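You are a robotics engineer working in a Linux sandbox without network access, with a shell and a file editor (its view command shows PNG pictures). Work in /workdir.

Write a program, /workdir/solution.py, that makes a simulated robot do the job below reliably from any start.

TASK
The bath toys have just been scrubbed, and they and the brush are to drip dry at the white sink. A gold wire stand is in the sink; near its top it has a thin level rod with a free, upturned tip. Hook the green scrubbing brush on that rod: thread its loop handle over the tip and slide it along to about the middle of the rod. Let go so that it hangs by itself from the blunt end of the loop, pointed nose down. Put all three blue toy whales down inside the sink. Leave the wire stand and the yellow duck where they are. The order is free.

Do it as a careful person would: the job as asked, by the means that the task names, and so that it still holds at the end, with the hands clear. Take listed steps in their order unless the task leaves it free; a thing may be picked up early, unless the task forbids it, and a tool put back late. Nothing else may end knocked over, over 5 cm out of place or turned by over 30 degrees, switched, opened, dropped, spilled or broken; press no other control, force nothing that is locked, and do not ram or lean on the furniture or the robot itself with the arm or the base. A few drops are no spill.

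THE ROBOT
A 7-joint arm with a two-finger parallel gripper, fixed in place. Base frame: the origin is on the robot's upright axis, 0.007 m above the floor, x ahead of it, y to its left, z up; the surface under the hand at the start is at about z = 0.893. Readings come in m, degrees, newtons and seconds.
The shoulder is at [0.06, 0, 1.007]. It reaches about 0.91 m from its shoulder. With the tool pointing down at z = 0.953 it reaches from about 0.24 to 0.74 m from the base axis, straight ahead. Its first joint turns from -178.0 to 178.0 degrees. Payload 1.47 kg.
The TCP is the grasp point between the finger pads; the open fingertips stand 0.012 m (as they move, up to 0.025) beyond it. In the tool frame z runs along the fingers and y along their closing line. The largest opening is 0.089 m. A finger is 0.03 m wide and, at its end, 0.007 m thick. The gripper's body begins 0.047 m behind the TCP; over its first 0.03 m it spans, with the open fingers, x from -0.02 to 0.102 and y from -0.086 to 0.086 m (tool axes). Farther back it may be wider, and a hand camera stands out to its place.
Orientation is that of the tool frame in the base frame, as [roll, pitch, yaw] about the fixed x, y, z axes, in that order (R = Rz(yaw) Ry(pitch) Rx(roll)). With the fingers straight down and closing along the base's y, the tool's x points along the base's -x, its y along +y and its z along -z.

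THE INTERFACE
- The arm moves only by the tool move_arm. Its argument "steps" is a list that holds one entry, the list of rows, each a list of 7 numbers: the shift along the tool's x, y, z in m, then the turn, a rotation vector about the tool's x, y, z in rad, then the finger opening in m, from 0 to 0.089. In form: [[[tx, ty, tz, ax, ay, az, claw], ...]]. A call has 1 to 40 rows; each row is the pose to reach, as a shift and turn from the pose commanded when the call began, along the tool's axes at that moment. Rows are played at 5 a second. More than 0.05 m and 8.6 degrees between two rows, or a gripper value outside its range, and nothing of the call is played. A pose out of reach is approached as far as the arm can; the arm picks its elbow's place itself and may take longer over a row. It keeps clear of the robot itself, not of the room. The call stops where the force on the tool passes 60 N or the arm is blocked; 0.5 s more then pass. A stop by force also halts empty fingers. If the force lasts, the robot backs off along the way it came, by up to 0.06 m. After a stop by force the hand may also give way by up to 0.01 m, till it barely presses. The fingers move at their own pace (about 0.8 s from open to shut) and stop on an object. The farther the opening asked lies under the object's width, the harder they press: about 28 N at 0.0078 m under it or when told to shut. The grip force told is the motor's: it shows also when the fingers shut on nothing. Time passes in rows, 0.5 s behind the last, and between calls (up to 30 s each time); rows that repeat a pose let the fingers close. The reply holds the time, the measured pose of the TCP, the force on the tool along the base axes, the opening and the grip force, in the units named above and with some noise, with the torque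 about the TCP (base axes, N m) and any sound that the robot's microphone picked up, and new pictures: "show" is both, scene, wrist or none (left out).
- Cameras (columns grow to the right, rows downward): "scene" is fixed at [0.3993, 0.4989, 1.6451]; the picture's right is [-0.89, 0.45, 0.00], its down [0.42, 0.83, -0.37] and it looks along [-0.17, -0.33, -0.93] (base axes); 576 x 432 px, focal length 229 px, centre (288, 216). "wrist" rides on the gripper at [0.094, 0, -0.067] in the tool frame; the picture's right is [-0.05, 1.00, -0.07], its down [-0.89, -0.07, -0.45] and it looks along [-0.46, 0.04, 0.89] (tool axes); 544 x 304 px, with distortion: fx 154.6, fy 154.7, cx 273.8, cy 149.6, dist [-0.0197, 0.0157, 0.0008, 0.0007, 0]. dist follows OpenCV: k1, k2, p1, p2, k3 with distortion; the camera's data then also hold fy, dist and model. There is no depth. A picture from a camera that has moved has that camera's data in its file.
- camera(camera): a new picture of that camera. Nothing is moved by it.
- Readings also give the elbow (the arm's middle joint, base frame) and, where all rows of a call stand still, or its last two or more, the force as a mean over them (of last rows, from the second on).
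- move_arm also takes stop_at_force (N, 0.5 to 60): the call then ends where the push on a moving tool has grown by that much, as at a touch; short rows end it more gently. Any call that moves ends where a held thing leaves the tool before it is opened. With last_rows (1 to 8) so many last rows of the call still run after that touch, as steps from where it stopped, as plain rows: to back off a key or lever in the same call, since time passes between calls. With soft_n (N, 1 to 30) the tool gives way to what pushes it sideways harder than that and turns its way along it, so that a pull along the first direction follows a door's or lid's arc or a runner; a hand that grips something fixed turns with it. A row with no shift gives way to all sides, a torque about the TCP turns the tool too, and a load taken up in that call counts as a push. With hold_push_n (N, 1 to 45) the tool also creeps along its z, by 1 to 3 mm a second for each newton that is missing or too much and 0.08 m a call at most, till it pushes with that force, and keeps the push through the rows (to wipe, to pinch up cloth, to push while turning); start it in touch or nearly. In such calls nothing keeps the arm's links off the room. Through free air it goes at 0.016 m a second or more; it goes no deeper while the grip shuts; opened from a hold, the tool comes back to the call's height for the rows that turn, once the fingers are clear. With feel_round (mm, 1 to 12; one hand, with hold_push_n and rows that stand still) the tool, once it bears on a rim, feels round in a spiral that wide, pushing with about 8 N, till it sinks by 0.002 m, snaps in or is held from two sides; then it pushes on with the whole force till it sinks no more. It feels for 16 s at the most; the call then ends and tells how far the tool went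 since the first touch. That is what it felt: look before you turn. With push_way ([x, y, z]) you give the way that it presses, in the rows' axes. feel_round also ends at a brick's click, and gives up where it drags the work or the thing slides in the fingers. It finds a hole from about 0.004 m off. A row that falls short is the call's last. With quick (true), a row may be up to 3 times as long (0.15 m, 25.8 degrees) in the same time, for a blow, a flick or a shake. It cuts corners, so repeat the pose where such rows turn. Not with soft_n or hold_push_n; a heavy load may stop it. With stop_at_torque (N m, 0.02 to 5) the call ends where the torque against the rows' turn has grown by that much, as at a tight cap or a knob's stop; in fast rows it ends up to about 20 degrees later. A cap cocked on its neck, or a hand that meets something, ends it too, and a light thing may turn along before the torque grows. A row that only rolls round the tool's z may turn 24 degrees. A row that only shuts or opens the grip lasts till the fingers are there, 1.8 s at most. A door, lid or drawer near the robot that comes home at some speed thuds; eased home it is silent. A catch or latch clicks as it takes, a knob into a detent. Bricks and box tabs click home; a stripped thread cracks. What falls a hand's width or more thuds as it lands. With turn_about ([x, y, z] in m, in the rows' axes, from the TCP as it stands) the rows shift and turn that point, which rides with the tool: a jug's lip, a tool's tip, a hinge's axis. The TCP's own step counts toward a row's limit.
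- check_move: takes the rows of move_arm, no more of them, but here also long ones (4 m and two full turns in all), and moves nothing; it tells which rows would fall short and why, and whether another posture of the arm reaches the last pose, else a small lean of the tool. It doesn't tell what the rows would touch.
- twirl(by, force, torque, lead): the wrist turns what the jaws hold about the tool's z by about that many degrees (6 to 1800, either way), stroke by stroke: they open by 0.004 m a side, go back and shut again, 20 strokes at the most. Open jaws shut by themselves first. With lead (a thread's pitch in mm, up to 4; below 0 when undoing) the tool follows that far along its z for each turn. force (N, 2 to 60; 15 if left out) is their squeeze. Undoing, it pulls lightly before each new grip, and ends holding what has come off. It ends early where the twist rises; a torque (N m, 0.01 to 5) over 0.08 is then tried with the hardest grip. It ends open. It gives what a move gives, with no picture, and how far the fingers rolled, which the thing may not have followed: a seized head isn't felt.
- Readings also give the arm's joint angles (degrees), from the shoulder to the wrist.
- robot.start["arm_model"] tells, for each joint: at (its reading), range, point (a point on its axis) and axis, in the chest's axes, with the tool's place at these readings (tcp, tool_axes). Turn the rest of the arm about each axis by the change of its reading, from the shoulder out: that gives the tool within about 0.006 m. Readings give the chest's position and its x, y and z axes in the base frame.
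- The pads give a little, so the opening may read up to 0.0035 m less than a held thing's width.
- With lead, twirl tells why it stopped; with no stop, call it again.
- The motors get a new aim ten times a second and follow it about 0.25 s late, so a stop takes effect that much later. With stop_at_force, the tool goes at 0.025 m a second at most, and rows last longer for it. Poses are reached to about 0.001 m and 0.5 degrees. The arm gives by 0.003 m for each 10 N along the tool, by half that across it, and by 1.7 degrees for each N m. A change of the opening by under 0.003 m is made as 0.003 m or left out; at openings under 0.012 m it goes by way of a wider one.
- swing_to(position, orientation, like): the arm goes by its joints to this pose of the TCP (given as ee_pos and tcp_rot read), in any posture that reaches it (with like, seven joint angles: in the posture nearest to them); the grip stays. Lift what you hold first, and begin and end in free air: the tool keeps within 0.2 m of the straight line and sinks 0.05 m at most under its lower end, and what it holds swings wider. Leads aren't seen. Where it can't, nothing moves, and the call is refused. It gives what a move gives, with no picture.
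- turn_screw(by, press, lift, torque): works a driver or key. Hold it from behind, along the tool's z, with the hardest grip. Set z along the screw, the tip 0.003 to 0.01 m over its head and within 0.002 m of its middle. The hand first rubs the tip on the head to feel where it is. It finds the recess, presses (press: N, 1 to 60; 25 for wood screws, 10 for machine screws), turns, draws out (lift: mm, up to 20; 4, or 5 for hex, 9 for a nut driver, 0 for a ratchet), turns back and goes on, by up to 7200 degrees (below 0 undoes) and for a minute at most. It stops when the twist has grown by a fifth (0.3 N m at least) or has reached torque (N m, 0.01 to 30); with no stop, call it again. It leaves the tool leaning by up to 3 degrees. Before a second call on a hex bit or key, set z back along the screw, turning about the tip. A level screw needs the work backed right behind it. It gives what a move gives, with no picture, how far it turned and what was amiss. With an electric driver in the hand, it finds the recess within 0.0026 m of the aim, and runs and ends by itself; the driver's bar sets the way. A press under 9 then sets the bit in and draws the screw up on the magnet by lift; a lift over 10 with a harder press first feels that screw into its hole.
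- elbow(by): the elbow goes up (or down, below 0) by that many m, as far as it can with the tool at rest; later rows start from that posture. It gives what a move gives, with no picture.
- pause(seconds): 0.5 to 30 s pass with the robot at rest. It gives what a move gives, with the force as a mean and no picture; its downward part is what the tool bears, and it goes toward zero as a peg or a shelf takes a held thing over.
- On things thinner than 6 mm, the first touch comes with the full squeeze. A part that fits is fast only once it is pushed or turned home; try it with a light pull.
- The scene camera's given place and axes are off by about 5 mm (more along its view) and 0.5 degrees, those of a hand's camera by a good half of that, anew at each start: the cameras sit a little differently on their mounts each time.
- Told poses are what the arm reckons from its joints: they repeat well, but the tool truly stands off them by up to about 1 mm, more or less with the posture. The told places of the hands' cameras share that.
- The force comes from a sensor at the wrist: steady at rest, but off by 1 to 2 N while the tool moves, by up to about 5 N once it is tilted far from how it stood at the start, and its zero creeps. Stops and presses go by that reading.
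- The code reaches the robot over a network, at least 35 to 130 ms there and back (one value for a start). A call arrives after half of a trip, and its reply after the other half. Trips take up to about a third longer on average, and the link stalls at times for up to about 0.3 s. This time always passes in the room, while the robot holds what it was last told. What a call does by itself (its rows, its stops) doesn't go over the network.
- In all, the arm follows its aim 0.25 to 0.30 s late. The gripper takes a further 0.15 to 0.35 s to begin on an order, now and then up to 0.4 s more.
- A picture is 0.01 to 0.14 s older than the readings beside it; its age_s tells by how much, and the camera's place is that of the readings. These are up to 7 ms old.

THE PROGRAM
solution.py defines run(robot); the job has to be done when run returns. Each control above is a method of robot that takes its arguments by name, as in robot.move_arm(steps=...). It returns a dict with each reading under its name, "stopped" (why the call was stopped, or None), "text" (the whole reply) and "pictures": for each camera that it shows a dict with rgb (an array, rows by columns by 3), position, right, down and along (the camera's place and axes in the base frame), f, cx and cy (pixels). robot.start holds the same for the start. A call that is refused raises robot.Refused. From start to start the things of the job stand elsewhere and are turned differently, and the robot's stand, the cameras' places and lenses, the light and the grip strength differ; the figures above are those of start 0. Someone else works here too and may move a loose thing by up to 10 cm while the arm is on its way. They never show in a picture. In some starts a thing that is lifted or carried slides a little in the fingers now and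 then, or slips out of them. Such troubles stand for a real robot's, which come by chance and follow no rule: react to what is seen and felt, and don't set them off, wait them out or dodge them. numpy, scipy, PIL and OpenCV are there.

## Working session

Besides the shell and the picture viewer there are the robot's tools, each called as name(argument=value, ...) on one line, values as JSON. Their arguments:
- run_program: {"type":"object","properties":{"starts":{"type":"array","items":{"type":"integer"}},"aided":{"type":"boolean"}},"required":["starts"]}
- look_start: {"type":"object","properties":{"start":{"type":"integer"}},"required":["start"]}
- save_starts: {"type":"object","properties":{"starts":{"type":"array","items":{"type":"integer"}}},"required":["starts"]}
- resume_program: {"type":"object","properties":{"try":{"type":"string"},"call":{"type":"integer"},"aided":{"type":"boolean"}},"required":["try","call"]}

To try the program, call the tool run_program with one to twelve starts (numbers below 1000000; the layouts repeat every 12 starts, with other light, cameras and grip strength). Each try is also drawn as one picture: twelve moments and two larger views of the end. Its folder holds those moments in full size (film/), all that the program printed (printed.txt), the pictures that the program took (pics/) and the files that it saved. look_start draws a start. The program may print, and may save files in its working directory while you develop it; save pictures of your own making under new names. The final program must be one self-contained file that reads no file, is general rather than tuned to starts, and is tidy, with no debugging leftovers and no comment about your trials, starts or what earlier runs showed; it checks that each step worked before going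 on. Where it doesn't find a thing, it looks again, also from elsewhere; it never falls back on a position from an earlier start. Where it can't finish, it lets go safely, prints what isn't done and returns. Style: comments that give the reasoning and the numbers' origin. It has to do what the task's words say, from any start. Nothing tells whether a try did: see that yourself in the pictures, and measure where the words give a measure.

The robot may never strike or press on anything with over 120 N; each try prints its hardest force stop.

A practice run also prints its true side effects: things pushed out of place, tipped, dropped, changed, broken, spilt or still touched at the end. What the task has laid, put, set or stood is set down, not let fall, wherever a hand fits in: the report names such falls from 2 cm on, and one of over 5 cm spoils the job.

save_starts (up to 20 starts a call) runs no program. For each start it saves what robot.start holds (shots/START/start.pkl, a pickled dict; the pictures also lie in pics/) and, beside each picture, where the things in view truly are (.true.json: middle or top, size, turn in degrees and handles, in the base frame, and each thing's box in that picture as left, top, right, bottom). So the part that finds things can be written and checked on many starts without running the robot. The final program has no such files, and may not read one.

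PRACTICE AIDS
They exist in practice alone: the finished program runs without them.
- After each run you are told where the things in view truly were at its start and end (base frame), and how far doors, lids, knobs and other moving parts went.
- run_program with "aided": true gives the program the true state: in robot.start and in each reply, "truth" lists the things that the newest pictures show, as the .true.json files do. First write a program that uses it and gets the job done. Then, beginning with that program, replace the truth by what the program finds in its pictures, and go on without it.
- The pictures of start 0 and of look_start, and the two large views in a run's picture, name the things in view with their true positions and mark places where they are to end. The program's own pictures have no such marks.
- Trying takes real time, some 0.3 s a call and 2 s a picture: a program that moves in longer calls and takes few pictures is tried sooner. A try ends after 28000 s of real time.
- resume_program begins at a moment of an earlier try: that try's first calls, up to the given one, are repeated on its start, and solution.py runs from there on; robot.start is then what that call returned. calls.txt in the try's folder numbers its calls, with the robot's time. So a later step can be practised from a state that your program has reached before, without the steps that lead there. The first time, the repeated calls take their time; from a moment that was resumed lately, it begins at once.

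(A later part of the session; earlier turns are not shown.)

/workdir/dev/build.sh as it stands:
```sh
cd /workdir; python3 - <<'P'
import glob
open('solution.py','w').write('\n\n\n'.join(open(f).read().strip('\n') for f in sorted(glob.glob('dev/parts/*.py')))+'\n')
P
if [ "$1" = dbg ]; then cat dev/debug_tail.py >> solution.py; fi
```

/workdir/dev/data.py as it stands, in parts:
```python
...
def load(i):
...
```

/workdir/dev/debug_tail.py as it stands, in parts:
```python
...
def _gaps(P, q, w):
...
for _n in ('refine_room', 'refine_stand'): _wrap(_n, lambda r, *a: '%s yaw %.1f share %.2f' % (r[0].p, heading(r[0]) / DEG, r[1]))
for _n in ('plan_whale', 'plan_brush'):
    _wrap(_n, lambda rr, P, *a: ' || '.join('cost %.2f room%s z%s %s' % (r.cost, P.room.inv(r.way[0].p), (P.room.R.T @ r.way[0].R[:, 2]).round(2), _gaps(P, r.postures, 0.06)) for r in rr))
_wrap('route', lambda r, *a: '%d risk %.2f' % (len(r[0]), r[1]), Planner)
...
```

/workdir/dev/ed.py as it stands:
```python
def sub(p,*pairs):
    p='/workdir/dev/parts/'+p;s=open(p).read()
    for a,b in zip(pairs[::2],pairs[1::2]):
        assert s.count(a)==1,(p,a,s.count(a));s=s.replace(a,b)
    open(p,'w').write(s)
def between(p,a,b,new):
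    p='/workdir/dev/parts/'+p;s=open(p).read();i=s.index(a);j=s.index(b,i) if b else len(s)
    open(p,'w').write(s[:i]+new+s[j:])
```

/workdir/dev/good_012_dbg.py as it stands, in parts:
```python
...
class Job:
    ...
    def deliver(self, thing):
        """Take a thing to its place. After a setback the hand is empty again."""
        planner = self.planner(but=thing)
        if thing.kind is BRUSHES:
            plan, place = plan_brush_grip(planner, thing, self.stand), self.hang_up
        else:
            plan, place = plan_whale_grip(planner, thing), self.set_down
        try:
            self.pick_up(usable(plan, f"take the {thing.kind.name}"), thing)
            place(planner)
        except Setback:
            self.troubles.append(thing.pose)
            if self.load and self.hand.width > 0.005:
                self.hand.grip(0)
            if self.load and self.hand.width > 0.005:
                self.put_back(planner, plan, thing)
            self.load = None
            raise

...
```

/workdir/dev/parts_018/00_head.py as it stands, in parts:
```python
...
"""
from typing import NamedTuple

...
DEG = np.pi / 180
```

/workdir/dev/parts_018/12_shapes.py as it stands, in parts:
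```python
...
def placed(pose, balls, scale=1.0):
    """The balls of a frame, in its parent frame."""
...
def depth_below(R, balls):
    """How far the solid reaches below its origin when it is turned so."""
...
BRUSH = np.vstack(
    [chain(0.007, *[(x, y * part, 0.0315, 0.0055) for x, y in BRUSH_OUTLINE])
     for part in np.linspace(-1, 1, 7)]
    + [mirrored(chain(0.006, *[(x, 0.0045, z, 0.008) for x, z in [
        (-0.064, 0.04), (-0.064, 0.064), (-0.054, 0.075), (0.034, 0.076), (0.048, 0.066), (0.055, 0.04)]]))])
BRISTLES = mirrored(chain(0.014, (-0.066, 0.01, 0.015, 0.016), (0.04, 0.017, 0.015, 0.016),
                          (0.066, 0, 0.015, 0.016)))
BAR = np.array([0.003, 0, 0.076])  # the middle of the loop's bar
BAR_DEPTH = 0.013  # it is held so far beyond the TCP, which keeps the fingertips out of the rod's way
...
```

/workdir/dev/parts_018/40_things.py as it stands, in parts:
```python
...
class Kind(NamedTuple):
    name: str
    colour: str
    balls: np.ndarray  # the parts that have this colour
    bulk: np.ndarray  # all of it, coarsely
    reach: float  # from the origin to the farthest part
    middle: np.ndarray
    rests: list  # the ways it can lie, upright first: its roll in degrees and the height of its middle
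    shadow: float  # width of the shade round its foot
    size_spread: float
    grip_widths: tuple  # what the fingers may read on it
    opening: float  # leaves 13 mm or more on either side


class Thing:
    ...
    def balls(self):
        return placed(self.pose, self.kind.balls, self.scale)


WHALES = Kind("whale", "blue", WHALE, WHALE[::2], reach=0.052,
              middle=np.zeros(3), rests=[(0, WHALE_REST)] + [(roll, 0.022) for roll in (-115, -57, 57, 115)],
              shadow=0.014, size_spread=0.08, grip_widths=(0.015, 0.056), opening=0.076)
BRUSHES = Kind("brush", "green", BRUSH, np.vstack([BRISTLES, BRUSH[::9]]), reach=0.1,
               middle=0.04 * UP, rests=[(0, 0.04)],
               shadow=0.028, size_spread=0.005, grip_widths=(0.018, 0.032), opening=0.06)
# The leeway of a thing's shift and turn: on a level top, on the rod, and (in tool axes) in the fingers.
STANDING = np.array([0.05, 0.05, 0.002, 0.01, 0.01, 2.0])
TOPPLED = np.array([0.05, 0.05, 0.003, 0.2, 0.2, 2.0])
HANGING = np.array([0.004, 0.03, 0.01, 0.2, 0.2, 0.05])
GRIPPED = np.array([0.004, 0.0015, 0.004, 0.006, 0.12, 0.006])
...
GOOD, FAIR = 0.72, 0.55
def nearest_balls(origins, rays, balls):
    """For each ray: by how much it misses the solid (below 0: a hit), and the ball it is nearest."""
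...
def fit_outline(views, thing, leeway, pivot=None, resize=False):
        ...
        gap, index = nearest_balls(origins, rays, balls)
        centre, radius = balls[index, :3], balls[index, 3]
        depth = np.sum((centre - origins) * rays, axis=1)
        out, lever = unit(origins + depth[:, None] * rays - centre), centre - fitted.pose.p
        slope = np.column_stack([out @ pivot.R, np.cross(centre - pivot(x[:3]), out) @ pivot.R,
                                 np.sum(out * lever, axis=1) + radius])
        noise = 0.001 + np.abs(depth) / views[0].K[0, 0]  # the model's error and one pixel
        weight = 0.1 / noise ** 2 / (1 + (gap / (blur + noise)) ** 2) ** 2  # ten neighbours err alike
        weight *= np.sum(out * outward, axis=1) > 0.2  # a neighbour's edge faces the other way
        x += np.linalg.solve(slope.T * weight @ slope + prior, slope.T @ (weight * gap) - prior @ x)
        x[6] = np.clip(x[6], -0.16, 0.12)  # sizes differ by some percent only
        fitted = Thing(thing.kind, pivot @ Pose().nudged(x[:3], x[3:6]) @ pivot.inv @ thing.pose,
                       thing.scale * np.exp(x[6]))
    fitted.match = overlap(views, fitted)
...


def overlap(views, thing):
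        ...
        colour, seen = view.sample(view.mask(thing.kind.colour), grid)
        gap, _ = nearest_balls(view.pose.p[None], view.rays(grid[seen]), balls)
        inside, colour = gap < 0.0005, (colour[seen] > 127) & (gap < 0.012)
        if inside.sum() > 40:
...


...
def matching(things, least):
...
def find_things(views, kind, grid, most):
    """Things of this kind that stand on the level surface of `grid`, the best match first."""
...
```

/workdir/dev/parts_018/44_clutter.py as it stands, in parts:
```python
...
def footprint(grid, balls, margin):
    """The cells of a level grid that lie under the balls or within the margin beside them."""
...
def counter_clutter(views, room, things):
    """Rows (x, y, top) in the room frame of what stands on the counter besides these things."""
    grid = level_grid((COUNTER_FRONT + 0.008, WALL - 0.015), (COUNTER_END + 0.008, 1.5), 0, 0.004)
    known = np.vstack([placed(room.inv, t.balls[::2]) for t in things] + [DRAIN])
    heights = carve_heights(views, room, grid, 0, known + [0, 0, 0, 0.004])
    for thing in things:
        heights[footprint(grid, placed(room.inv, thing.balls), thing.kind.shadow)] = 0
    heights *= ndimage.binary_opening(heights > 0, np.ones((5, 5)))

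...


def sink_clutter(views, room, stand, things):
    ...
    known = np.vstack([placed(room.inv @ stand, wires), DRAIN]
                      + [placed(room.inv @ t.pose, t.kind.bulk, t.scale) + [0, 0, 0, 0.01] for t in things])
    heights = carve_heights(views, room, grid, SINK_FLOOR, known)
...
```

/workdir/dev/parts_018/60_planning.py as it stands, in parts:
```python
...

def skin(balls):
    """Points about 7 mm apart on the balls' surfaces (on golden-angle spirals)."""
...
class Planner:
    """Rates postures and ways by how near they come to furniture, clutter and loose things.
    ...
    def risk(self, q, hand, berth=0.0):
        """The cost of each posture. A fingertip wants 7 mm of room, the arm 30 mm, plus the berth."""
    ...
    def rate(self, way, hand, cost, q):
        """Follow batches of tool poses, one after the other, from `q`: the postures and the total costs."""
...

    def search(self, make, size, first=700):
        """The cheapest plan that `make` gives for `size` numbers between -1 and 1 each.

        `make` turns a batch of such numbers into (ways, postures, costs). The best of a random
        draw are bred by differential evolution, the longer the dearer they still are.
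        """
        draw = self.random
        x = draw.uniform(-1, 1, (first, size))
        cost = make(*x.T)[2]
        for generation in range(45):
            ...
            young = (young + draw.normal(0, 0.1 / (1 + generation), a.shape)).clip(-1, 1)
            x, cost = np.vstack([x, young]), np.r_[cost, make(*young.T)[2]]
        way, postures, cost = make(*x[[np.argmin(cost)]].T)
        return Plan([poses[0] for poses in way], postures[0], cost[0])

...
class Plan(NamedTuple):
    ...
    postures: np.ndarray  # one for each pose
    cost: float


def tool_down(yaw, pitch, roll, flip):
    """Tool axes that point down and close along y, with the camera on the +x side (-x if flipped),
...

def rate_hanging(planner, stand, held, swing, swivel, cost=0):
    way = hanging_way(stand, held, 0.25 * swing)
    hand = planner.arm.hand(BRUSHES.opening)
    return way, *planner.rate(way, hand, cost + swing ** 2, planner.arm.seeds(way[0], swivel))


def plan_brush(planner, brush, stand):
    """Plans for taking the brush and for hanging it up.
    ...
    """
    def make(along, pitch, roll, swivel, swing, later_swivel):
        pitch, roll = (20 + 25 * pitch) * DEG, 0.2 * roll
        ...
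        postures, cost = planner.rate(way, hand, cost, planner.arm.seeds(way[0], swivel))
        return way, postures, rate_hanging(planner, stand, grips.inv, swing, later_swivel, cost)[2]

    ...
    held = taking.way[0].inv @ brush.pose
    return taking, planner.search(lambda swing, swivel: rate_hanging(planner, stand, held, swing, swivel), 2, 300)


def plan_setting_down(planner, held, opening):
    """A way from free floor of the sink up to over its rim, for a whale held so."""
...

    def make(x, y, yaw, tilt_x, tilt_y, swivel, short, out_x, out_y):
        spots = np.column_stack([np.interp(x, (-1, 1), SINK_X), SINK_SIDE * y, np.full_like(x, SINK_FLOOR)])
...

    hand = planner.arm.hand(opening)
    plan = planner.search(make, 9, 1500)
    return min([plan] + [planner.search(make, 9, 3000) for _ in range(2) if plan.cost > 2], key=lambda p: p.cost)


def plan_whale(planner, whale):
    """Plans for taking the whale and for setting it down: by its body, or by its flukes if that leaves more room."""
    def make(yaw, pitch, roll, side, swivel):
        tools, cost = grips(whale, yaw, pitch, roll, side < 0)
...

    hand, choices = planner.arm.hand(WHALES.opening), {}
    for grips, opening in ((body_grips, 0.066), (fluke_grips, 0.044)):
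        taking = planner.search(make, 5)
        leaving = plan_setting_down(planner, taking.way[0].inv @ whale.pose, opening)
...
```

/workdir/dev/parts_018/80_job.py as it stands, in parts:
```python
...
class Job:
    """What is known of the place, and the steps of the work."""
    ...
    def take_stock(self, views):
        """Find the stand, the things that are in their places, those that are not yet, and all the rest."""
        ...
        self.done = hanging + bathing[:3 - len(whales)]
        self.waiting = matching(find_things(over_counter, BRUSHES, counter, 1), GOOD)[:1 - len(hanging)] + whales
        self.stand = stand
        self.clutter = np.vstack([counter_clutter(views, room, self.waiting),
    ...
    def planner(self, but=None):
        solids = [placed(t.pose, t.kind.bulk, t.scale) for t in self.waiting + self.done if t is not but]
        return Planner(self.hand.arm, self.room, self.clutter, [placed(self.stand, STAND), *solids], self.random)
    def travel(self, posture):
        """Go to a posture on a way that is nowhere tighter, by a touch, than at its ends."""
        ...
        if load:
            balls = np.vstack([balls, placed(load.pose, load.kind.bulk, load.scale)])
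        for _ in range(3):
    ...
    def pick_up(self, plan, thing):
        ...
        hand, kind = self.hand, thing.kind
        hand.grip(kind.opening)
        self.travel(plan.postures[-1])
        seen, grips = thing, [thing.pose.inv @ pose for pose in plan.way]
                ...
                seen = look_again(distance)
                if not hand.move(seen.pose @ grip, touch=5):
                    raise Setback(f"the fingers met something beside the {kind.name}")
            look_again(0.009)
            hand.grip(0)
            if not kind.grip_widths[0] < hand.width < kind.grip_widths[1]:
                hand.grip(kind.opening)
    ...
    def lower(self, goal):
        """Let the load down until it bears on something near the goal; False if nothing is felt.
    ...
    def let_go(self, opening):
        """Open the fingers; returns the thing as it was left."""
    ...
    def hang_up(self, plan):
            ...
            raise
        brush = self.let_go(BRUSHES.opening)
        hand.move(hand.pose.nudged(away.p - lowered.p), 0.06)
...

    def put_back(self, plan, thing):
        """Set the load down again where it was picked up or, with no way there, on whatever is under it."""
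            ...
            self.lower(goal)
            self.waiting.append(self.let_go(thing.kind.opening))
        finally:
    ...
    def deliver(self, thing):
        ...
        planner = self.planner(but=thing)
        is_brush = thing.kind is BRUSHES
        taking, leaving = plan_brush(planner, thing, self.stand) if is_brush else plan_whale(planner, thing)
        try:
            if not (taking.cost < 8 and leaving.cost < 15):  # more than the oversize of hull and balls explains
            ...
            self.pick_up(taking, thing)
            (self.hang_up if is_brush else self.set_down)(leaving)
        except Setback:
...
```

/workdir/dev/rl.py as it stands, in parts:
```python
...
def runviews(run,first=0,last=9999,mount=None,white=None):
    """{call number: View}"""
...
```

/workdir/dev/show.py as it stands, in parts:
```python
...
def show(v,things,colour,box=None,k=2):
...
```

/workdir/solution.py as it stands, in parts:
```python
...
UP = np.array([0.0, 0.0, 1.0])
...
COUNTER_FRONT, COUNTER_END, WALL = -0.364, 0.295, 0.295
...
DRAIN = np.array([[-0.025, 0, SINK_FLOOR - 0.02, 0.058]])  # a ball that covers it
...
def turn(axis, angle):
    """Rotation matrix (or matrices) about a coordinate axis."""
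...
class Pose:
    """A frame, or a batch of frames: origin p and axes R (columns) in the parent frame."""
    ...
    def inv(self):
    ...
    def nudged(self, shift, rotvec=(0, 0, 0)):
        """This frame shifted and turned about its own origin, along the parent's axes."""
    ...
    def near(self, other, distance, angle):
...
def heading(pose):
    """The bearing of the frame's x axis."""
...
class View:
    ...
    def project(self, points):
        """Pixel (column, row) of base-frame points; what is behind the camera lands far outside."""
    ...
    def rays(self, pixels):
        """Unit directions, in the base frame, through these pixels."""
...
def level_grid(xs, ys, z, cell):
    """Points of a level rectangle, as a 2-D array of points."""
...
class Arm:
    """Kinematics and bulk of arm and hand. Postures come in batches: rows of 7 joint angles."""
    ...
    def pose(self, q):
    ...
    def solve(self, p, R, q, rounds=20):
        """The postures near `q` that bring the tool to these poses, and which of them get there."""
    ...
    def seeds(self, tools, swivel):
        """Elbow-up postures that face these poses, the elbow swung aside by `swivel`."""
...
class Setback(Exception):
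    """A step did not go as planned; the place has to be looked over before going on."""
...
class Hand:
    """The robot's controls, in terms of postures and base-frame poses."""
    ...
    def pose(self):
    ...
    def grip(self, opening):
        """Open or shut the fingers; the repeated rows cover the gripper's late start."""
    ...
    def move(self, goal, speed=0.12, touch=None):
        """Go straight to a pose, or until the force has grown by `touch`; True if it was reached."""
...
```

View /workdir/v/m.png

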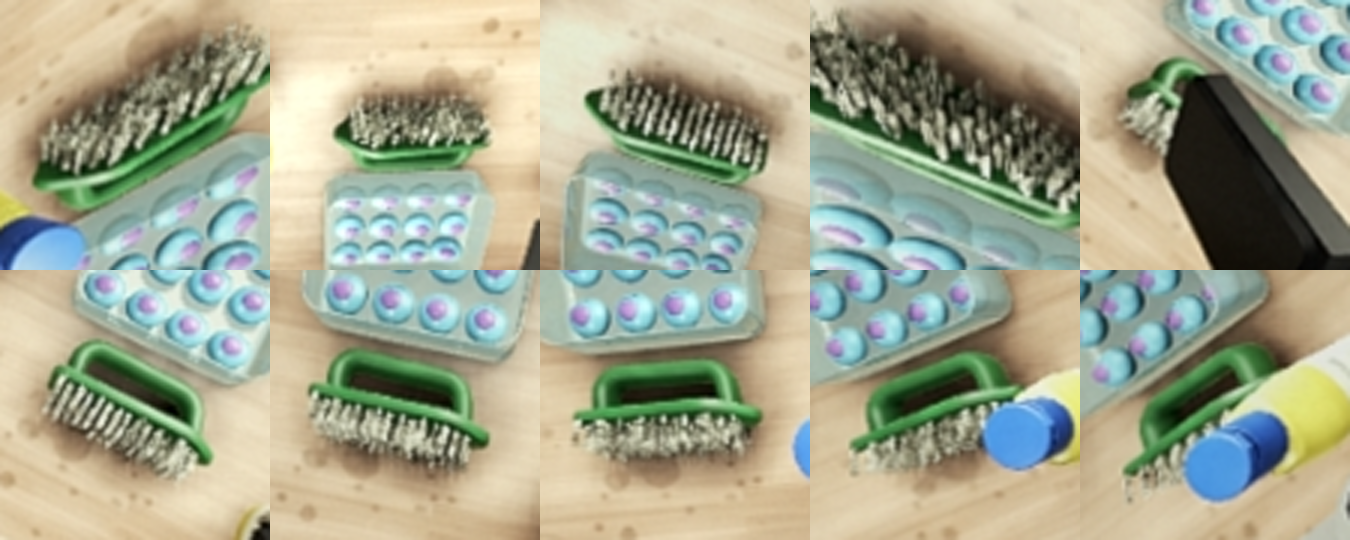

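```bash
cd /workdir; cat > /tmp/e.py <<'EOF'
import sys;sys.path.insert(0,'/workdir/dev')
from ed import *
sub('40_things.py',
'''        return placed(self.pose, self.kind.balls, self.scale)
''','''        return placed(self.pose, self.kind.balls, self.scale)

    @property
    def bulk(self):
        return placed(self.pose, self.kind.bulk, self.scale)

    def shows(self, origins, rays):
        """Which rays can show its colour: all but those that come to the brush through its bristles."""
        above = self.pose.inv(origins)[:, 2] > PLATE[0]
        if self.kind is WHALES or above.all():
            return np.ones(len(rays), bool)
        return above | (nearest_balls(origins, rays, placed(self.pose, BRISTLES))[0] > -0.002)
''',
'''shadow=0.028, size_spread=0.005, grip_widths=(0.018, 0.032), opening=0.06)
''','''shadow=0.021, size_spread=0.005, grip_widths=(0.018, 0.032), opening=0.06)
# A brush that has slipped out of the fingers may lie on its side, on the edges of its plate and its bar.
FALLEN = BRUSHES._replace(name="fallen brush", middle=0.055 * UP, rests=[(-105, 0.02), (105, 0.02)],
                          shadow=0.01, grip_widths=(0.011, 0.045))
''',
'''        weight *= np.sum(out * outward, axis=1) > 0.2  # a neighbour's edge faces the other way
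''','''        weight *= np.sum(out * outward, axis=1) > 0.2  # a neighbour's edge faces the other way
        weight *= fitted.shows(origins, rays)
''',
'''        gap, _ = nearest_balls(view.pose.p[None], view.rays(grid[seen]), balls)
''','''        seen[seen] = thing.shows(view.pose.p[None], view.rays(grid[seen]))
        gap, _ = nearest_balls(view.pose.p[None], view.rays(grid[seen]), balls)
''')
sub('12_shapes.py','''BAR = np.array''','''PLATE = 0.026, 0.037  # z of its faces; the bristles stand on the first
BAR = np.array''')
sub('44_clutter.py',
'''    known = np.vstack([placed(room.inv, t.balls[::2]) for t in things] + [DRAIN])
''','''    solids = [placed(room.inv, np.vstack([t.balls[::2], t.bulk])) for t in things]
    known = np.vstack([*solids, DRAIN])
''','''    for thing in things:
        heights[footprint(grid, placed(room.inv, thing.balls), thing.kind.shadow)] = 0
''','''    for thing, solid in zip(things, solids):
        heights[footprint(grid, solid, thing.kind.shadow)] = 0
''','placed(room.inv @ t.pose, t.kind.bulk, t.scale)','placed(room.inv, t.bulk)')
sub('80_job.py','placed(t.pose, t.kind.bulk, t.scale)','t.bulk','placed(load.pose, load.kind.bulk, load.scale)','load.bulk')
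EOF
python3 /tmp/e.py; sh dev/build.sh; cat > /tmp/t.py <<'EOF'
import sys,pickle,time;sys.path[:0]=['/workdir','/workdir/dev']
from solution import *;from show import show
np.set_printoptions(precision=3,suppress=True)
S,room=pickle.load(open('/tmp/s112.pkl','rb'));oc=[v for v in S if room.inv(v.pose.p)[1]>.2]
counter=room(level_grid((COUNTER_FRONT-0.02,WALL),(COUNTER_END,1.2),0,0.004));print(room.p)
for K in (BRUSHES,FALLEN):
    t0=time.time();F=find_things(oc,K,counter,1)
    for t in F:print(K.name,t.pose((0,0,.042)),Rotation.from_matrix(t.pose.R).as_euler('xyz',degrees=True),round(t.match,2),round(time.time()-t0,1))
b=F[0];ims=[];print(b.pose(FALLEN.middle)[2]-room.p[2],b.pose.p[2]-depth_below(b.pose.R,BRUSH)-room.p[2],room.inv(b.pose.p))
for v in S:
    c=v.project(np.array([0.661,-0.206,0.921])).astype(int)
    if 0<c[0]<544 and 0<c[1]<304:
        x0,y0=np.clip(c[0]-45,0,544-90),np.clip(c[1]-45,0,304-90);ims.append(show(v,[b],'green',(x0,y0,90,90),3))
W=matching(find_things(oc,WHALES,counter,3),GOOD);C=counter_clutter(S,room,[b]+W);c=room.inv(b.pose(FALLEN.middle));im=np.zeros((270,270,3),np.uint8)
for x,y,z in C:cv2.circle(im,(int(135+(y-c[1])*750),int(135+(x-c[0])*750)),2,(int(min(255,60+z*2500)),)*3,-1)
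for x,y,z,r in placed(room.inv,np.vstack([b.balls,b.bulk])):cv2.circle(im,(int(135+(y-c[1])*750),int(135+(x-c[0])*750)),int(r*750),(0,200,0),-1)
ims=ims[:4]+ims[5:10]+[im]
cv2.imwrite('/workdir/v/m.png',np.vstack([np.hstack(ims[:5]),np.hstack(ims[5:])]))
EOF
python3 /tmp/t.py
```

```text
[ 0.365 -0.639  0.895]
brush [0.892 0.154 0.937] [-0.027  0.057 46.645] 0.54 0.4
brush [ 0.674 -0.208  0.937] [ 0.011 -0.032 49.595] 0.41 0.4
fallen brush [ 0.663 -0.206  0.92 ] [-105.731   -3.319 -131.471] 0.8 0.7
fallen brush [0.892 0.166 0.923] [ -99.56   -18.736 -133.785] 0.69 0.7
0.021070707505129294 -0.00017432566938990757 [-0.084  0.526  0.036]
```

View /workdir/v/m.png

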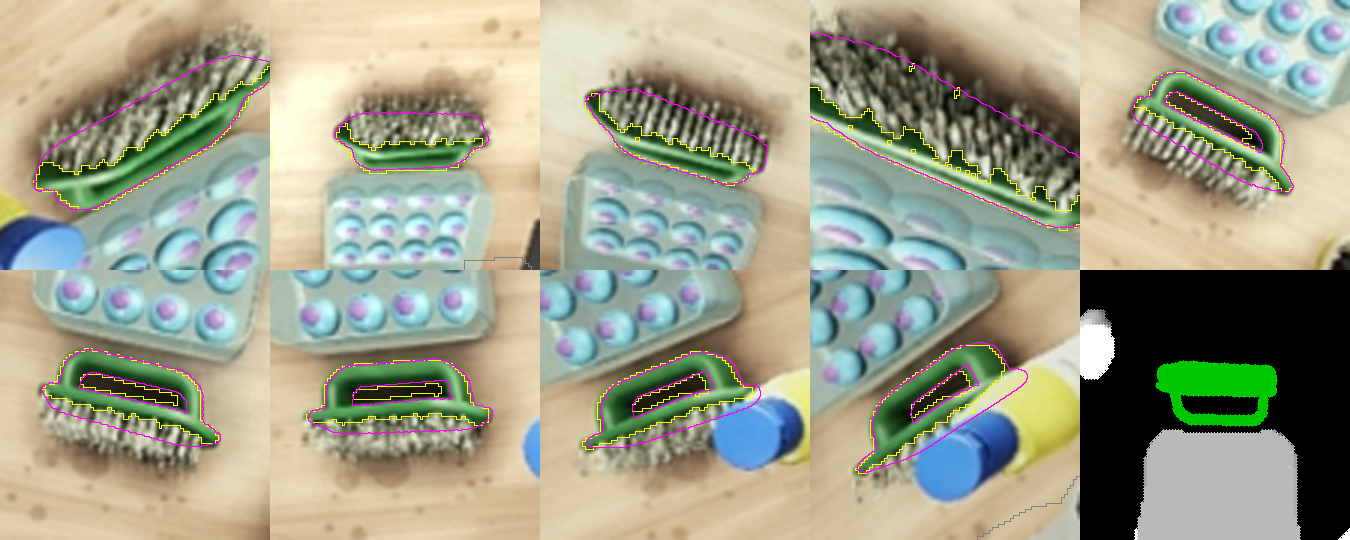

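```bash
cd /workdir && cat > /tmp/e.py <<'EOF'
import sys;sys.path.insert(0,'/workdir/dev')
from ed import *
between('40_things.py','    def shows(','\n\nWHALES =','''    def veiled(self, origins, rays):
        """How deep each ray goes into the brush's bristles before it comes to the green."""
        below = self.pose.inv(origins)[:, 2] < PLATE[0]
        if self.kind is WHALES or not below.any():
            return np.zeros(len(rays))
        return below * -nearest_balls(origins, rays, placed(self.pose, BRISTLES))[0]
''')
sub('40_things.py','weight *= fitted.shows(origins, rays)','weight *= fitted.veiled(origins, rays) < 0.002',
'''        seen[seen] = thing.shows(view.pose.p[None], view.rays(grid[seen]))
        gap, _ = nearest_balls(view.pose.p[None], view.rays(grid[seen]), balls)
        inside, colour = gap < 0.0005, (colour[seen] > 127) & (gap < 0.012)
''','''        eye, rays = view.pose.p[None], view.rays(grid[seen])
        gap, veiled = nearest_balls(eye, rays, balls)[0], thing.veiled(eye, rays)
        inside = (gap < 0.0005) & (veiled < 0.002)
        fringe = (veiled >= 0.002) & (veiled < 0.009)  # the plate shows through the outer bristles
        colour = (colour[seen] > 127) & (gap < 0.012) & ~fringe
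''')
sub('60_planning.py',
'''    def search(self, make, size, first=700):
        """The cheapest plan that `make` gives for `size` numbers between -1 and 1 each.

        `make` turns a batch of such numbers into (ways, postures, costs). The best of a random
        draw are bred by differential evolution, the longer the dearer they still are.
        """
        draw = self.random
''','''    def search(self, make, size, opening, first=700):
        """The cheapest plan that `make` gives for `size` numbers between -1 and 1 each, with the hand so far open.

        `make` turns the hand's balls and a batch of such numbers into (ways, postures, costs). The best
        of a random draw are bred by differential evolution, the longer the dearer they still are.
        """
        draw, hand = self.random, self.arm.hand(opening)
''','make(*x.T)[2]','make(hand, *x.T)[2]','make(*young.T)','make(hand, *young.T)','make(*x[[np','make(hand, *x[[np',
'postures[0], cost[0])','postures[0], cost[0], opening)',
'''    cost: float
''','''    cost: float
    opening: float
''',
'''def rate_hanging(planner, stand, held, swing, swivel, cost=0):''','''def rate_hanging(planner, stand, held, hand, swing, swivel, cost=0):''',
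'''    hand = planner.arm.hand(BRUSHES.opening)
    return way,''','''    return way,''',
'def make(along, pitch','def make(hand, along, pitch','grips.inv, swing, later_swivel','grips.inv, hand, swing, later_swivel',
'''    hand = planner.arm.hand(BRUSHES.opening)
    taking = planner.search(make, 6)
''','''    taking = planner.search(make, 6, BRUSH_OPENING)
''',
'planner.search(lambda swing, swivel: rate_hanging(planner, stand, held, swing, swivel), 2, 300)','planner.search(partial(rate_hanging, planner, stand, held), 2, BRUSH_OPENING, 300)',
'def make(x, y, yaw, tilt_x','def make(hand, x, y, yaw, tilt_x',
'''    hand = planner.arm.hand(opening)
    plan = planner.search(make, 9, 1500)
    return min([plan] + [planner.search(make, 9, 3000) for _ in range(2) if plan.cost > 2], key=lambda p: p.cost)
''','''    plan = planner.search(make, 9, opening, 1500)
    others = [planner.search(make, 9, opening, 3000) for _ in range(2) if plan.cost > 2]
    return min([plan, *others], key=lambda p: p.cost)
''','def make(yaw, pitch, roll, side','def make(hand, yaw, pitch, roll, side',
'hand, choices = planner.arm.hand(WHALES.opening), {}','choices = {}','planner.search(make, 5)','planner.search(make, 5, WHALE_OPENING)',
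'''def skin(balls):''','''BRUSH_OPENING, WHALE_OPENING = 0.06, 0.076  # these leave 13 mm or more on either side


def skin(balls):''',
'''def plan_setting_down(''','''def plan_standing_up(planner, held, opening):
    """A way from a free place of the counter, where a brush held from its side stands, back and up.

    The brush rights itself from up to 33 degrees (half its foot over the height of its centre of mass).
    It is let go at about half of that, which keeps the hand off the counter.
    """
    room, side = planner.room, np.sign(held.R[2, 1])

    def make(hand, x, y, yaw, roll, swivel):
        spots = room(np.column_stack([np.interp(x, (-1, 1), (COUNTER_FRONT + 0.1, WALL - 0.2)),
                                      np.interp(y, (-1, 1), (COUNTER_END + 0.1, 0.95)), 0 * x]))
        brushes = Pose(spots, turn("z", 4 * yaw) @ turn("x", -side * (16 + 7 * roll) * DEG))
        cost = 0.1 * (1 + roll) + 5 * (np.linalg.norm(spots - planner.arm.shoulder, axis=1) - 0.6).clip(0)
        for along in (-0.05, 0, 0.05):  # room for it to rock, and to be gripped anew
            cost += 30 * (1 - planner.tree.query(brushes((along, 0, 0.02)))[0] / 0.07).clip(0) ** 2
        tools = brushes.nudged(np.outer(depth_below(brushes.R, BRISTLES), UP)) @ held.inv
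        back = tools @ Pose((0, 0, -0.08))
        way = [tools, back, back.nudged(0.07 * UP), tools.nudged(0.1 * UP)]
        return way, *planner.rate(way, hand, cost, planner.arm.seeds(tools, swivel))

    return planner.search(make, 5, opening, 3000)


def plan_fallen(planner, brush):
    """Plans for taking a fallen brush and for standing it up, as a finger in its loop leaves the rod no room.

    One finger goes into the loop, the other outside the bar or at the bristles' ends, whichever is freer.
    """
    def make(hand, along, pitch, side, swivel):
        grips = Pose(np.outer(0.015 * along, [1, 0, 0]) + (-0.006, 0, z),
                     turn("x", -np.sign(brush.pose.R[2, 1]) * 90 * DEG) @ tool_down(0, 0.4 * pitch, 0, side < 0))
        tools = brush.pose @ grips @ Pose((0, 0, -shallow))
        way = [tools @ Pose((0, 0, -back)) for back in (0, 0.035, 0.085)]
        return way, *planner.rate(way, hand, 0.1 * along ** 2 + pitch ** 2, planner.arm.seeds(tools, swivel))

    choices = []
    # The bar is 16 mm thick, plate and bristles 37; the loop leaves a finger 9 mm on either side.
    for z, shallow, opening in ((BAR[2], 0.019, 0.034), (PLATE[1] / 2, 0.028, 0.055)):
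        choices.append(planner.search(make, 4, opening))
    taking = min(choices, key=lambda p: p.cost)
    return taking, plan_standing_up(planner, taking.way[0].inv @ brush.pose, taking.opening)


def plan_setting_down(''')
sub('00_head.py','from typing','from functools import partial\nfrom typing')
sub('40_things.py','''    opening: float  # leaves 13 mm or more on either side
''','',', opening=0.076)',')',', opening=0.06)',')')
sub('80_job.py','''        hand.grip(kind.opening)
        self.travel''','''        hand.grip(plan.opening)
        self.travel''','hand.grip(kind.opening)','hand.grip(plan.opening)','self.let_go(BRUSHES.opening)','self.let_go(plan.opening)','self.let_go(thing.kind.opening)','self.let_go(plan.opening)',
'''        self.waiting = matching(find_things(over_counter, BRUSHES, counter, 1), GOOD)[:1 - len(hanging)] + whales
''','''        brushes = [] if hanging else (matching(find_things(over_counter, BRUSHES, counter, 1), GOOD)
                                      or matching(find_things(over_counter, FALLEN, counter, 1), GOOD))
        self.waiting = brushes[:1] + whales
''',
'''    def put_back(''','''    def stand_up(self, plan):
        """Set a fallen brush on its bristles and draw the fingers out. The next survey finds how it stands."""
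        hand = self.hand
        self.travel(plan.postures[-1])
        if not self.lower(plan.way[0]):
            hand.move(plan.way[-1])
            raise Setback("the counter does not bear the brush")
        self.waiting.append(self.let_go(plan.opening))
        hand.move(hand.pose.nudged(plan.way[1].p - plan.way[0].p), 0.04)
        hand.move(plan.way[2])

    def put_back(''',
'''        is_brush = thing.kind is BRUSHES
        taking, leaving = plan_brush(planner, thing, self.stand) if is_brush else plan_whale(planner, thing)
''','''        if thing.kind is BRUSHES:
            leave, (taking, leaving) = self.hang_up, plan_brush(planner, thing, self.stand)
        elif thing.kind is FALLEN:
            leave, (taking, leaving) = self.stand_up, plan_fallen(planner, thing)
        else:
            leave, (taking, leaving) = self.set_down, plan_whale(planner, thing)
''','(self.hang_up if is_brush else self.set_down)(leaving)','leave(leaving)')
EOF
python3 /tmp/e.py; sed -i "s/for _n in ('plan_whale', 'plan_brush')/for _n in ('plan_whale', 'plan_brush', 'plan_fallen')/; s/_gaps(P, r.postures, 0.06)/_gaps(P, r.postures, r.opening) + ' op%.3f' % r.opening/" dev/debug_tail.py; sh dev/build.sh dbg; cat > /tmp/t.py <<'EOF'
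import sys,pickle,time;sys.path[:0]=['/workdir','/workdir/dev']
from solution import *;import solution as so
from rl import *
S,room=pickle.load(open('/tmp/s112.pkl','rb'))
s,V=runviews('017_start100',0,1);v=V[1]
j=Job.__new__(Job);j.random=np.random.default_rng(0);j.room=room;j.done=[];j.bathed=0;j.hand=Hand.__new__(Hand);j.hand.arm=Arm(s,v.tool.inv@v.pose)
j.take_stock(S);b=j.waiting[0]
for k in range(3):
    t,l=so.plan_fallen(j.planner(b),b);print(np.degrees(l.postures[0]).round())
EOF
python3 /tmp/t.py
```

```text
 refine_stand [0.1s] [ 0.353 -0.458  1.08 ] yaw -28.5 share 0.83
 find_hanging [0.1s] brush [-0.041 -0.035 -0.063] rpy[ 0 76 90] s1.00 m0.00
 find_things [0.2s] 
 find_things [3.2s] 
     whale [ 0.848 -0.098  0.915] rpy[  0   0 144] s1.06 m0.89
     whale [0.778 0.081 0.915] rpy[ 0  0 97] s1.02 m0.88
     whale [0.566 0.144 0.915] rpy[  0   0 -19] s1.00 m0.83
     whale [ 0.779 -0.366  0.917] rpy[-110   -8  -10] s1.12 m0.58
     whale [ 0.767 -0.207  0.915] rpy[   0    0 -147] s1.04 m0.57
     whale [ 0.697 -0.294  0.915] rpy[ 0  0 57] s1.03 m0.56
     whale [ 0.846 -0.291  0.915] rpy[ 0  0 88] s1.11 m0.56
 find_things [0.6s] 
     brush [0.892 0.153 0.895] rpy[ 0  0 47] s1.00 m0.54
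     brush [ 0.674 -0.207  0.895] rpy[ 0  0 50] s1.00 m0.41
 find_things [1.4s] 
     fallen brush [ 0.633 -0.179  0.931] rpy[-106   -3 -131] s1.00 m0.79
     fallen brush [0.865 0.197 0.929] rpy[-102  -18 -132] s1.00 m0.61
 plan_fallen [2.6s] cost 1.16 room[-0.059  0.517  0.056] z[-0.24  0.35 -0.91] arm 25(#14) hand 18 fing 24 op0.055 || cost 11.99 room[-0.177  0.523  0.036] z[ 0.86  0.37 -0.36] arm 23(#14) hand -13 fing -5 op0.055
[-21.  16.  11. 156.   7. -60. -85.]
 plan_fallen [2.5s] cost 1.16 room[-0.059  0.517  0.056] z[-0.24  0.35 -0.91] arm 25(#14) hand 17 fing 24 op0.055 || cost 12.02 room[-0.27   0.508  0.036] z[ 0.24 -0.9  -0.36] arm 33(#19) hand -13 fing -5 op0.055
[ 20.  26.  -5. 106. -45. 101.  63.]
 plan_fallen [2.6s] cost 1.16 room[-0.059  0.516  0.056] z[-0.24  0.35 -0.91] arm 25(#14) hand 18 fing 24 op0.055 || cost 12.01 room[-0.168  0.524  0.036] z[ 0.24 -0.9  -0.36] arm 54(#20) hand -13 fing -5 op0.055
[ 20.  40. -15.  86. -46.  98.  51.]
```

```bash
cd /workdir && cat > /tmp/e.py <<'EOF'
import sys;sys.path.insert(0,'/workdir/dev')
from ed import *
between('60_planning.py','def plan_standing_up','def plan_setting_down','''def plan_parking(planner, held, opening, lean):
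    """A way from a free place of the counter, where a brush held so leans so far, back and up."""
    def make(hand, x, y, yaw, more, swivel):
        spots = planner.room(np.column_stack([np.interp(x, (-1, 1), (COUNTER_FRONT + 0.11, WALL - 0.2)),
                                              np.interp(y, (-1, 1), (COUNTER_END + 0.11, 0.95)), 0 * x]))
        brushes = Pose(spots, turn("z", 4 * yaw) @ turn("x", lean + np.sign(lean) * more * 7 * DEG))
        cost = 0.1 * (1 + more) + 5 * (np.linalg.norm(spots - planner.arm.shoulder, axis=1) - 0.6).clip(0)
        for along in (-0.05, 0, 0.05):  # room for it to rock, and to be gripped anew
            cost += 30 * (1 - planner.tree.query(brushes((along, 0, 0.04)))[0] / 0.08).clip(0) ** 2
        tools = brushes.nudged(np.outer(depth_below(brushes.R, FALLEN.bulk), UP)) @ held.inv
        back = tools @ Pose((0, 0, -0.08))
        way = [tools, back, back.nudged(0.07 * UP), tools.nudged(0.1 * UP)]
        return way, *planner.rate(way, hand, cost, planner.arm.seeds(tools, swivel))

    return planner.search(make, 5, opening, 3000)


def plan_fallen(planner, brush):
    """Plans for taking a fallen brush and for standing it up: a finger in its loop would leave the rod no room.

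    Held by its bar, it is let go at a lean of 16 degrees. That keeps the hand off the counter, and is half
    of what it rights itself from (half its foot over the height of its centre of mass). With no room at its
    bar, it is held across plate and bristles, and first laid in a free place.
    """
    def make(hand, along, pitch, flip, swivel):
        axes = tool_down(heading(brush.pose), 0.3 * pitch, side * 8 * DEG, flip < 0)  # half of its slant
        tools = Pose(brush.pose(spot + np.outer(along, [0.015, 0, 0])), axes) @ Pose((0, 0, -beyond))
        way = [tools @ Pose((0, 0, -back)) for back in (0, 0.04, 0.09)]
        return way, *planner.rate(way, hand, cost + 0.1 * along ** 2 + pitch ** 2, planner.arm.seeds(tools, swivel))

    side, choices = np.sign(brush.pose.R[2, 1]), []
    # The bar is 16 mm thick, plate and bristles are 37; the loop leaves a finger 8 mm on either side.
    for z, beyond, opening, lean, cost in ((BAR[2], 0.0195, 0.032, 16, 0), (PLATE[1] / 2, 0.028, 0.055, 95, 1.5)):
        spot = np.array([-0.006, 0, z])
        squared = Pose(brush.pose(spot), turn("z", heading(brush.pose)) @ turn("x", side * 98 * DEG)) @ Pose(-spot)
        choices.append((planner.search(make, 4, opening), squared, side * lean * DEG))
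    taking, squared, lean = min(choices, key=lambda choice: choice[0].cost)
    return taking, plan_parking(planner, taking.way[0].inv @ squared, taking.opening + 0.008, lean)


''')
sub('80_job.py','''                if not hand.move(seen.pose @ grip, touch=5):
                    raise Setback(f"the fingers met something beside the {kind.name}")
''','''                if not hand.move(seen.pose @ grip, touch=5):
                    if not hand.pose.near(seen.pose @ grips[0], 0.007, np.inf):
                        raise Setback(f"the fingers met something beside the {kind.name}")
                    hand.move(hand.pose.nudged(0.004 * UP))  # the counter is a little higher than it was seen
''','def stand_up(','def park(','Set a fallen brush on its bristles and draw the fingers out. The next survey finds how it stands.','Set a fallen brush down and draw the fingers out. The next survey finds how it has come to rest.','self.stand_up','self.park')
EOF
python3 /tmp/e.py; cat > dev/topple_tail.py <<'EOF'

# ======== DEV ONLY: the first hang_up lays the brush on its side instead
_hang = Job.hang_up
def _topple(self, plan):
    Job.hang_up = _hang
    hand, held, P = self.hand, self.load.pose, self.planner()
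    b = hand.pose @ held; opts = []
    for side in (-1, 1):
        R = b.R @ turn('x', side * 55 * DEG)
        g = Pose((*b.p[:2], self.room.p[2] + depth_below(R, BRISTLES) + 0.004), R) @ held.inv
        q, ok = hand.arm.solve(g.p, g.R, hand.posture)
        edge = self.room.inv((g @ held)(BAR))
        opts.append((P.risk(q, hand.arm.hand(.089))[0] + 9 * (not ok[0]) + 9 * (edge[0] < -.3 or edge[1] < .36) + 0.05 * side * (-1) ** int(b.p[0] * 1000), g))
    g = min(opts, key=lambda o: o[0])[1]; up = hand.pose
    hand.move(g); hand.grip(.06); hand.move(g @ Pose((0, 0, -.05))); hand.move(up.nudged(.04 * UP)); self.load = None
    raise Setback('TEST: toppled')
Job.hang_up = _topple
EOF
sed -i 's/^if \[ "$1" = dbg \].*/if [ -n "$1" ]; then cat dev\/debug_tail.py >> solution.py; fi; if [ -n "$2" ]; then cat dev\/$2_tail.py >> solution.py; fi/' dev/build.sh; sh dev/build.sh dbg; cat >> /tmp/t.py <<'EOF'
j.clutter=j.clutter[j.clutter[:,0]<-.05]
for k in range(2):
    t,l=so.plan_fallen(j.planner(b),b);print(np.degrees(l.postures[0]).round(),b.pose.R.T@t.way[0].R[:,2],b.pose.inv(t.way[0].p))
EOF
python3 /tmp/t.py | tail -10; timeout 300 python3 dev/smoke.py 017_start102 | tail -3
```

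```text
 plan_fallen [4.7s] cost 1.68 room[-0.062  0.522  0.058] z[-0.13  0.12 -0.98] arm 144(#18) hand 25 fing 31 op0.055 || cost 0.00 room[-0.197  0.491  0.061] z[-0.08 -0.09 -0.99] arm 187(#20) hand 67 fing 37 op0.063
[-15.   8.   1. 108.  -3.  70. -39.]
 plan_fallen [4.1s] cost 1.68 room[-0.062  0.522  0.058] z[-0.13  0.12 -0.98] arm 144(#18) hand 25 fing 31 op0.055 || cost 0.00 room[-0.211  0.468  0.061] z[-0.08 -0.08 -0.99] arm 187(#20) hand 50 fing 37 op0.063
[-13.   4.  -4. 113.  -3.  69. -39.]
 plan_fallen [5.0s] cost 1.68 room[-0.062  0.523  0.058] z[-0.13  0.11 -0.98] arm 144(#18) hand 26 fing 31 op0.055 || cost 0.00 room[-0.218  0.497  0.061] z[ 0.07  0.09 -0.99] arm 187(#20) hand 76 fing 37 op0.063
[-18.  -4.   2. 125.   4.  54. 128.]
 plan_fallen [3.6s] cost 1.68 room[-0.062  0.522  0.058] z[-0.13  0.12 -0.98] arm 144(#18) hand 58 fing 31 op0.055 || cost 0.00 room[-0.225  0.566  0.061] z[ 0.04  0.11 -0.99] arm 187(#20) hand 76 fing 37 op0.063
[ -6.   1.  -2. 119.   6.  55. -62.] [-0.17   0.977  0.131] [ 0.004 -0.027  0.015]
 plan_fallen [3.6s] cost 1.68 room[-0.062  0.523  0.058] z[-0.13  0.12 -0.98] arm 144(#18) hand 58 fing 31 op0.055 || cost 0.00 room[-0.202  0.625  0.06 ] z[ 0.11  0.05 -0.99] arm 187(#20) hand 76 fing 37 op0.063
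[  0.  10.  -3. 108.  -1.  55.  -4.] [-0.174  0.976  0.13 ] [ 0.003 -0.027  0.015]
The brush hangs on the rod and the whales are in the sink.
```

```bash
cd /workdir && cat > /tmp/t2.py <<'EOF'
exec(open('/tmp/t.py').read().split('for k in range(3)')[0])
_s=Planner.search
def s2(P,make,size,op,*a):
    r=_s(P,make,size,op,*a);print('   search',size,op,'cost %.2f'%r.cost,so._gaps(P,r.postures,op),P.room.inv(r.way[0].p),np.degrees(r.postures[0]).round());return r
Planner.search=s2
print(room.inv(b.pose(BAR)));j.clutter=j.clutter[j.clutter[:,0]<-.05];so.plan_fallen(j.planner(b),b)
EOF
python3 /tmp/t2.py | tail -5
```

```text
[-0.011  0.519  0.016]
   search 4 0.032 cost inf arm 26(#12) hand 34 fing -1 [-0.008  0.521  0.034] [-41.  60.  48.  42. -29.  92. -60.]
   search 4 0.055 cost 1.68 arm 144(#18) hand 25 fing 31 [-0.062  0.522  0.058] [-28.  36.  10.  69.   4.  81. 110.]
   search 5 0.063 cost 0.00 arm 187(#20) hand 76 fing 37 [-0.179  0.611  0.061] [   0.   15.   -4.  102.   -6.   61. -133.]
 plan_fallen [4.0s] cost 1.68 room[-0.062  0.522  0.058] z[-0.13  0.12 -0.98] arm 144(#18) hand 25 fing 31 op0.055 || cost 0.00 room[-0.179  0.611  0.061] z[ 0.11 -0.05 -0.99] arm 187(#20) hand 76 fing 37 op0.063
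```

```bash
cd /workdir && cat > /tmp/e.py <<'EOF'
import sys;sys.path.insert(0,'/workdir/dev')
from ed import *
between('60_planning.py','    def make(hand, along, pitch, flip, swivel)','def plan_setting_down','''    def make(spot, cost, hand, along, pitch, roll, flip, swivel):
        slant = np.sign(brush.pose.R[2, 1]) * (8 + 14 * roll) * DEG  # best is half of its own 15 degrees
        tools = Pose(brush.pose(spot + np.outer(along, [0.015, 0, 0])),
                     tool_down(heading(brush.pose), 0.35 * pitch, slant, flip < 0)) @ Pose((0, 0, -beyond))
        way = [tools @ Pose((0, 0, -back)) for back in (0, 0.04, 0.085)]
        cost = cost + 0.1 * along ** 2 + 1.5 * (pitch ** 2 + roll ** 2)
        return way, *planner.rate(way, hand, cost, planner.arm.seeds(tools, swivel))

    choices = []
    # The bar is 16 mm thick, plate and bristles are 37; the loop leaves a finger 8 mm on either side.
    for z, beyond, opening, lean, detour in ((BAR[2], 0.0195, 0.032, 16, 0), (PLATE[1] / 2, 0.028, 0.055, 95, 1.5)):
        pinch = np.array([-0.006, 0, z])
        choices.append((planner.search(partial(make, pinch, detour), 5, opening), pinch, lean * DEG))
    taking, pinch, lean = min(choices, key=lambda choice: choice[0].cost)
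    # The pads turn it until its faces lie flat on them.
    normal, closing = brush.pose.R[:, 2], taking.way[0].R[:, 1]
    squared = (brush.pose @ Pose(pinch)).nudged(0, np.cross(normal, closing) / (normal @ closing)) @ Pose(-pinch)
    return taking, plan_parking(planner, taking.way[0].inv @ squared, taking.opening + 0.008,
                                np.copysign(lean, brush.pose.R[2, 1]))


''')
sub('60_planning.py','def make(spot, cost, hand','def make(spot, beyond, cost, hand','partial(make, pinch, detour)','partial(make, pinch, beyond, detour)')
EOF
python3 /tmp/e.py; sh dev/build.sh dbg; cat >> /tmp/t2.py <<'EOF'
b.pose=Pose(room((-.2,.55,.036)),b.pose.R);t,l=so.plan_fallen(j.planner(b),b)
EOF
python3 /tmp/t2.py | tail -9
```

```text
[-0.011  0.519  0.016]
   search 5 0.032 cost 0.47 arm 57(#13) hand 47 fing 8 [-0.01   0.52   0.035] [-25.  43.   5.  62.   2.  75. -70.]
   search 5 0.055 cost 1.55 arm 159(#18) hand 35 fing 33 [-0.063  0.529  0.059] [-15.  36.  -7.  68.   7.  81. 110.]
   search 5 0.04 cost 0.02 arm 44(#19) hand 26 fing 50 [-0.256  0.5    0.082] [ 20.  39. -11.  85. -43. 121.  51.]
 plan_fallen [2.7s] cost 0.47 room[-0.01   0.52   0.035] z[-0.02  0.1  -1.  ] arm 57(#13) hand 47 fing 8 op0.032 || cost 0.02 room[-0.256  0.5    0.082] z[-0.02 -0.99 -0.16] arm 44(#19) hand 26 fing 50 op0.040
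   search 5 0.032 cost 0.01 arm 160(#20) hand 43 fing 6 [-0.124  0.553  0.034] [-18.  28.   4.  84.   3.  75. -64.]
   search 5 0.055 cost 1.50 arm 184(#20) hand 62 fing 31 [-0.178  0.556  0.058] [-18.  18.   7.  95.   2.  75. 119.]
   search 5 0.04 cost 0.03 arm 61(#20) hand 26 fing 50 [-0.215  0.486  0.082] [  5.  40.   6.  84. -55. 123.  51.]
 plan_fallen [2.5s] cost 0.01 room[-0.124  0.553  0.034] z[-0.15  0.03 -0.99] arm 160(#20) hand 43 fing 6 op0.032 || cost 0.03 room[-0.215  0.486  0.082] z[ 0.04 -0.99 -0.16] arm 61(#20) hand 26 fing 50 op0.040
```

resume_program(try="018_start112", call=52, aided=true)

```text
start 112: the program ran to its end; ended at 555 s after 310 calls; force stops 0; side effects: none; picture: runs/019_start112/film.png
truly, at the start (base frame, m): scrubbing brush middle [0.621, -0.04, 0.937], turned -49.0 degrees; roll stand arm top [0.351, -0.458, 1.08], turned -118.0 degrees; toy whale middle [0.573, 0.142, 0.92], turned -107.0 degrees; utility sink middle [0.365, -0.639, 0.425], turned -129.0 degrees; toy whale middle [0.842, -0.095, 0.92], turned 53.0 degrees; toy whale middle [0.776, 0.087, 0.92], turned 7.0 degrees; sun lotion bottle flip lid middle [0.512, -0.299, 1.072], turned to -0.0 degrees (shut 0.0, open 150.0); sun lotion bottle middle [0.512, -0.299, 0.982], turned -28.0 degrees
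truly, at the end (base frame, m): scrubbing brush middle [0.355, -0.453, 1.025], turned 62.0 degrees; toy whale middle [0.217, -0.647, 0.57], turned 61.0 degrees; utility sink middle [0.365, -0.639, 0.425], turned -129.0 degrees; toy whale middle [0.126, -0.647, 0.57], turned -78.0 degrees; toy whale middle [0.168, -0.56, 0.57], turned 56.0 degrees; tap spout middle [0.491, -0.742, 1.125], turned to 0.0 degrees (shut 0.0, open 60.0)
truly, parts that move: sun lotion bottle flip lid turns from 0 (shut) to 150 (open) degrees: -0 at the start, -0 to -0 on the way, -0 at the end; tap spout turns from 0 (shut) to 60 (open) degrees: 0 at the start, 0 to 0 on the way, 0 at the end; cold tap turns from 0 (shut) to 85 (open) degrees: -0 at the start, -0 to -0 on the way, -0 at the end; hot tap turns from 0 (shut) to 85 (open) degrees: 0 at the start, 0 to 0 on the way, 0 at the end
Looking again: the fallen brush has slipped out.
The brush hangs on the rod and the whales are in the sink.
```

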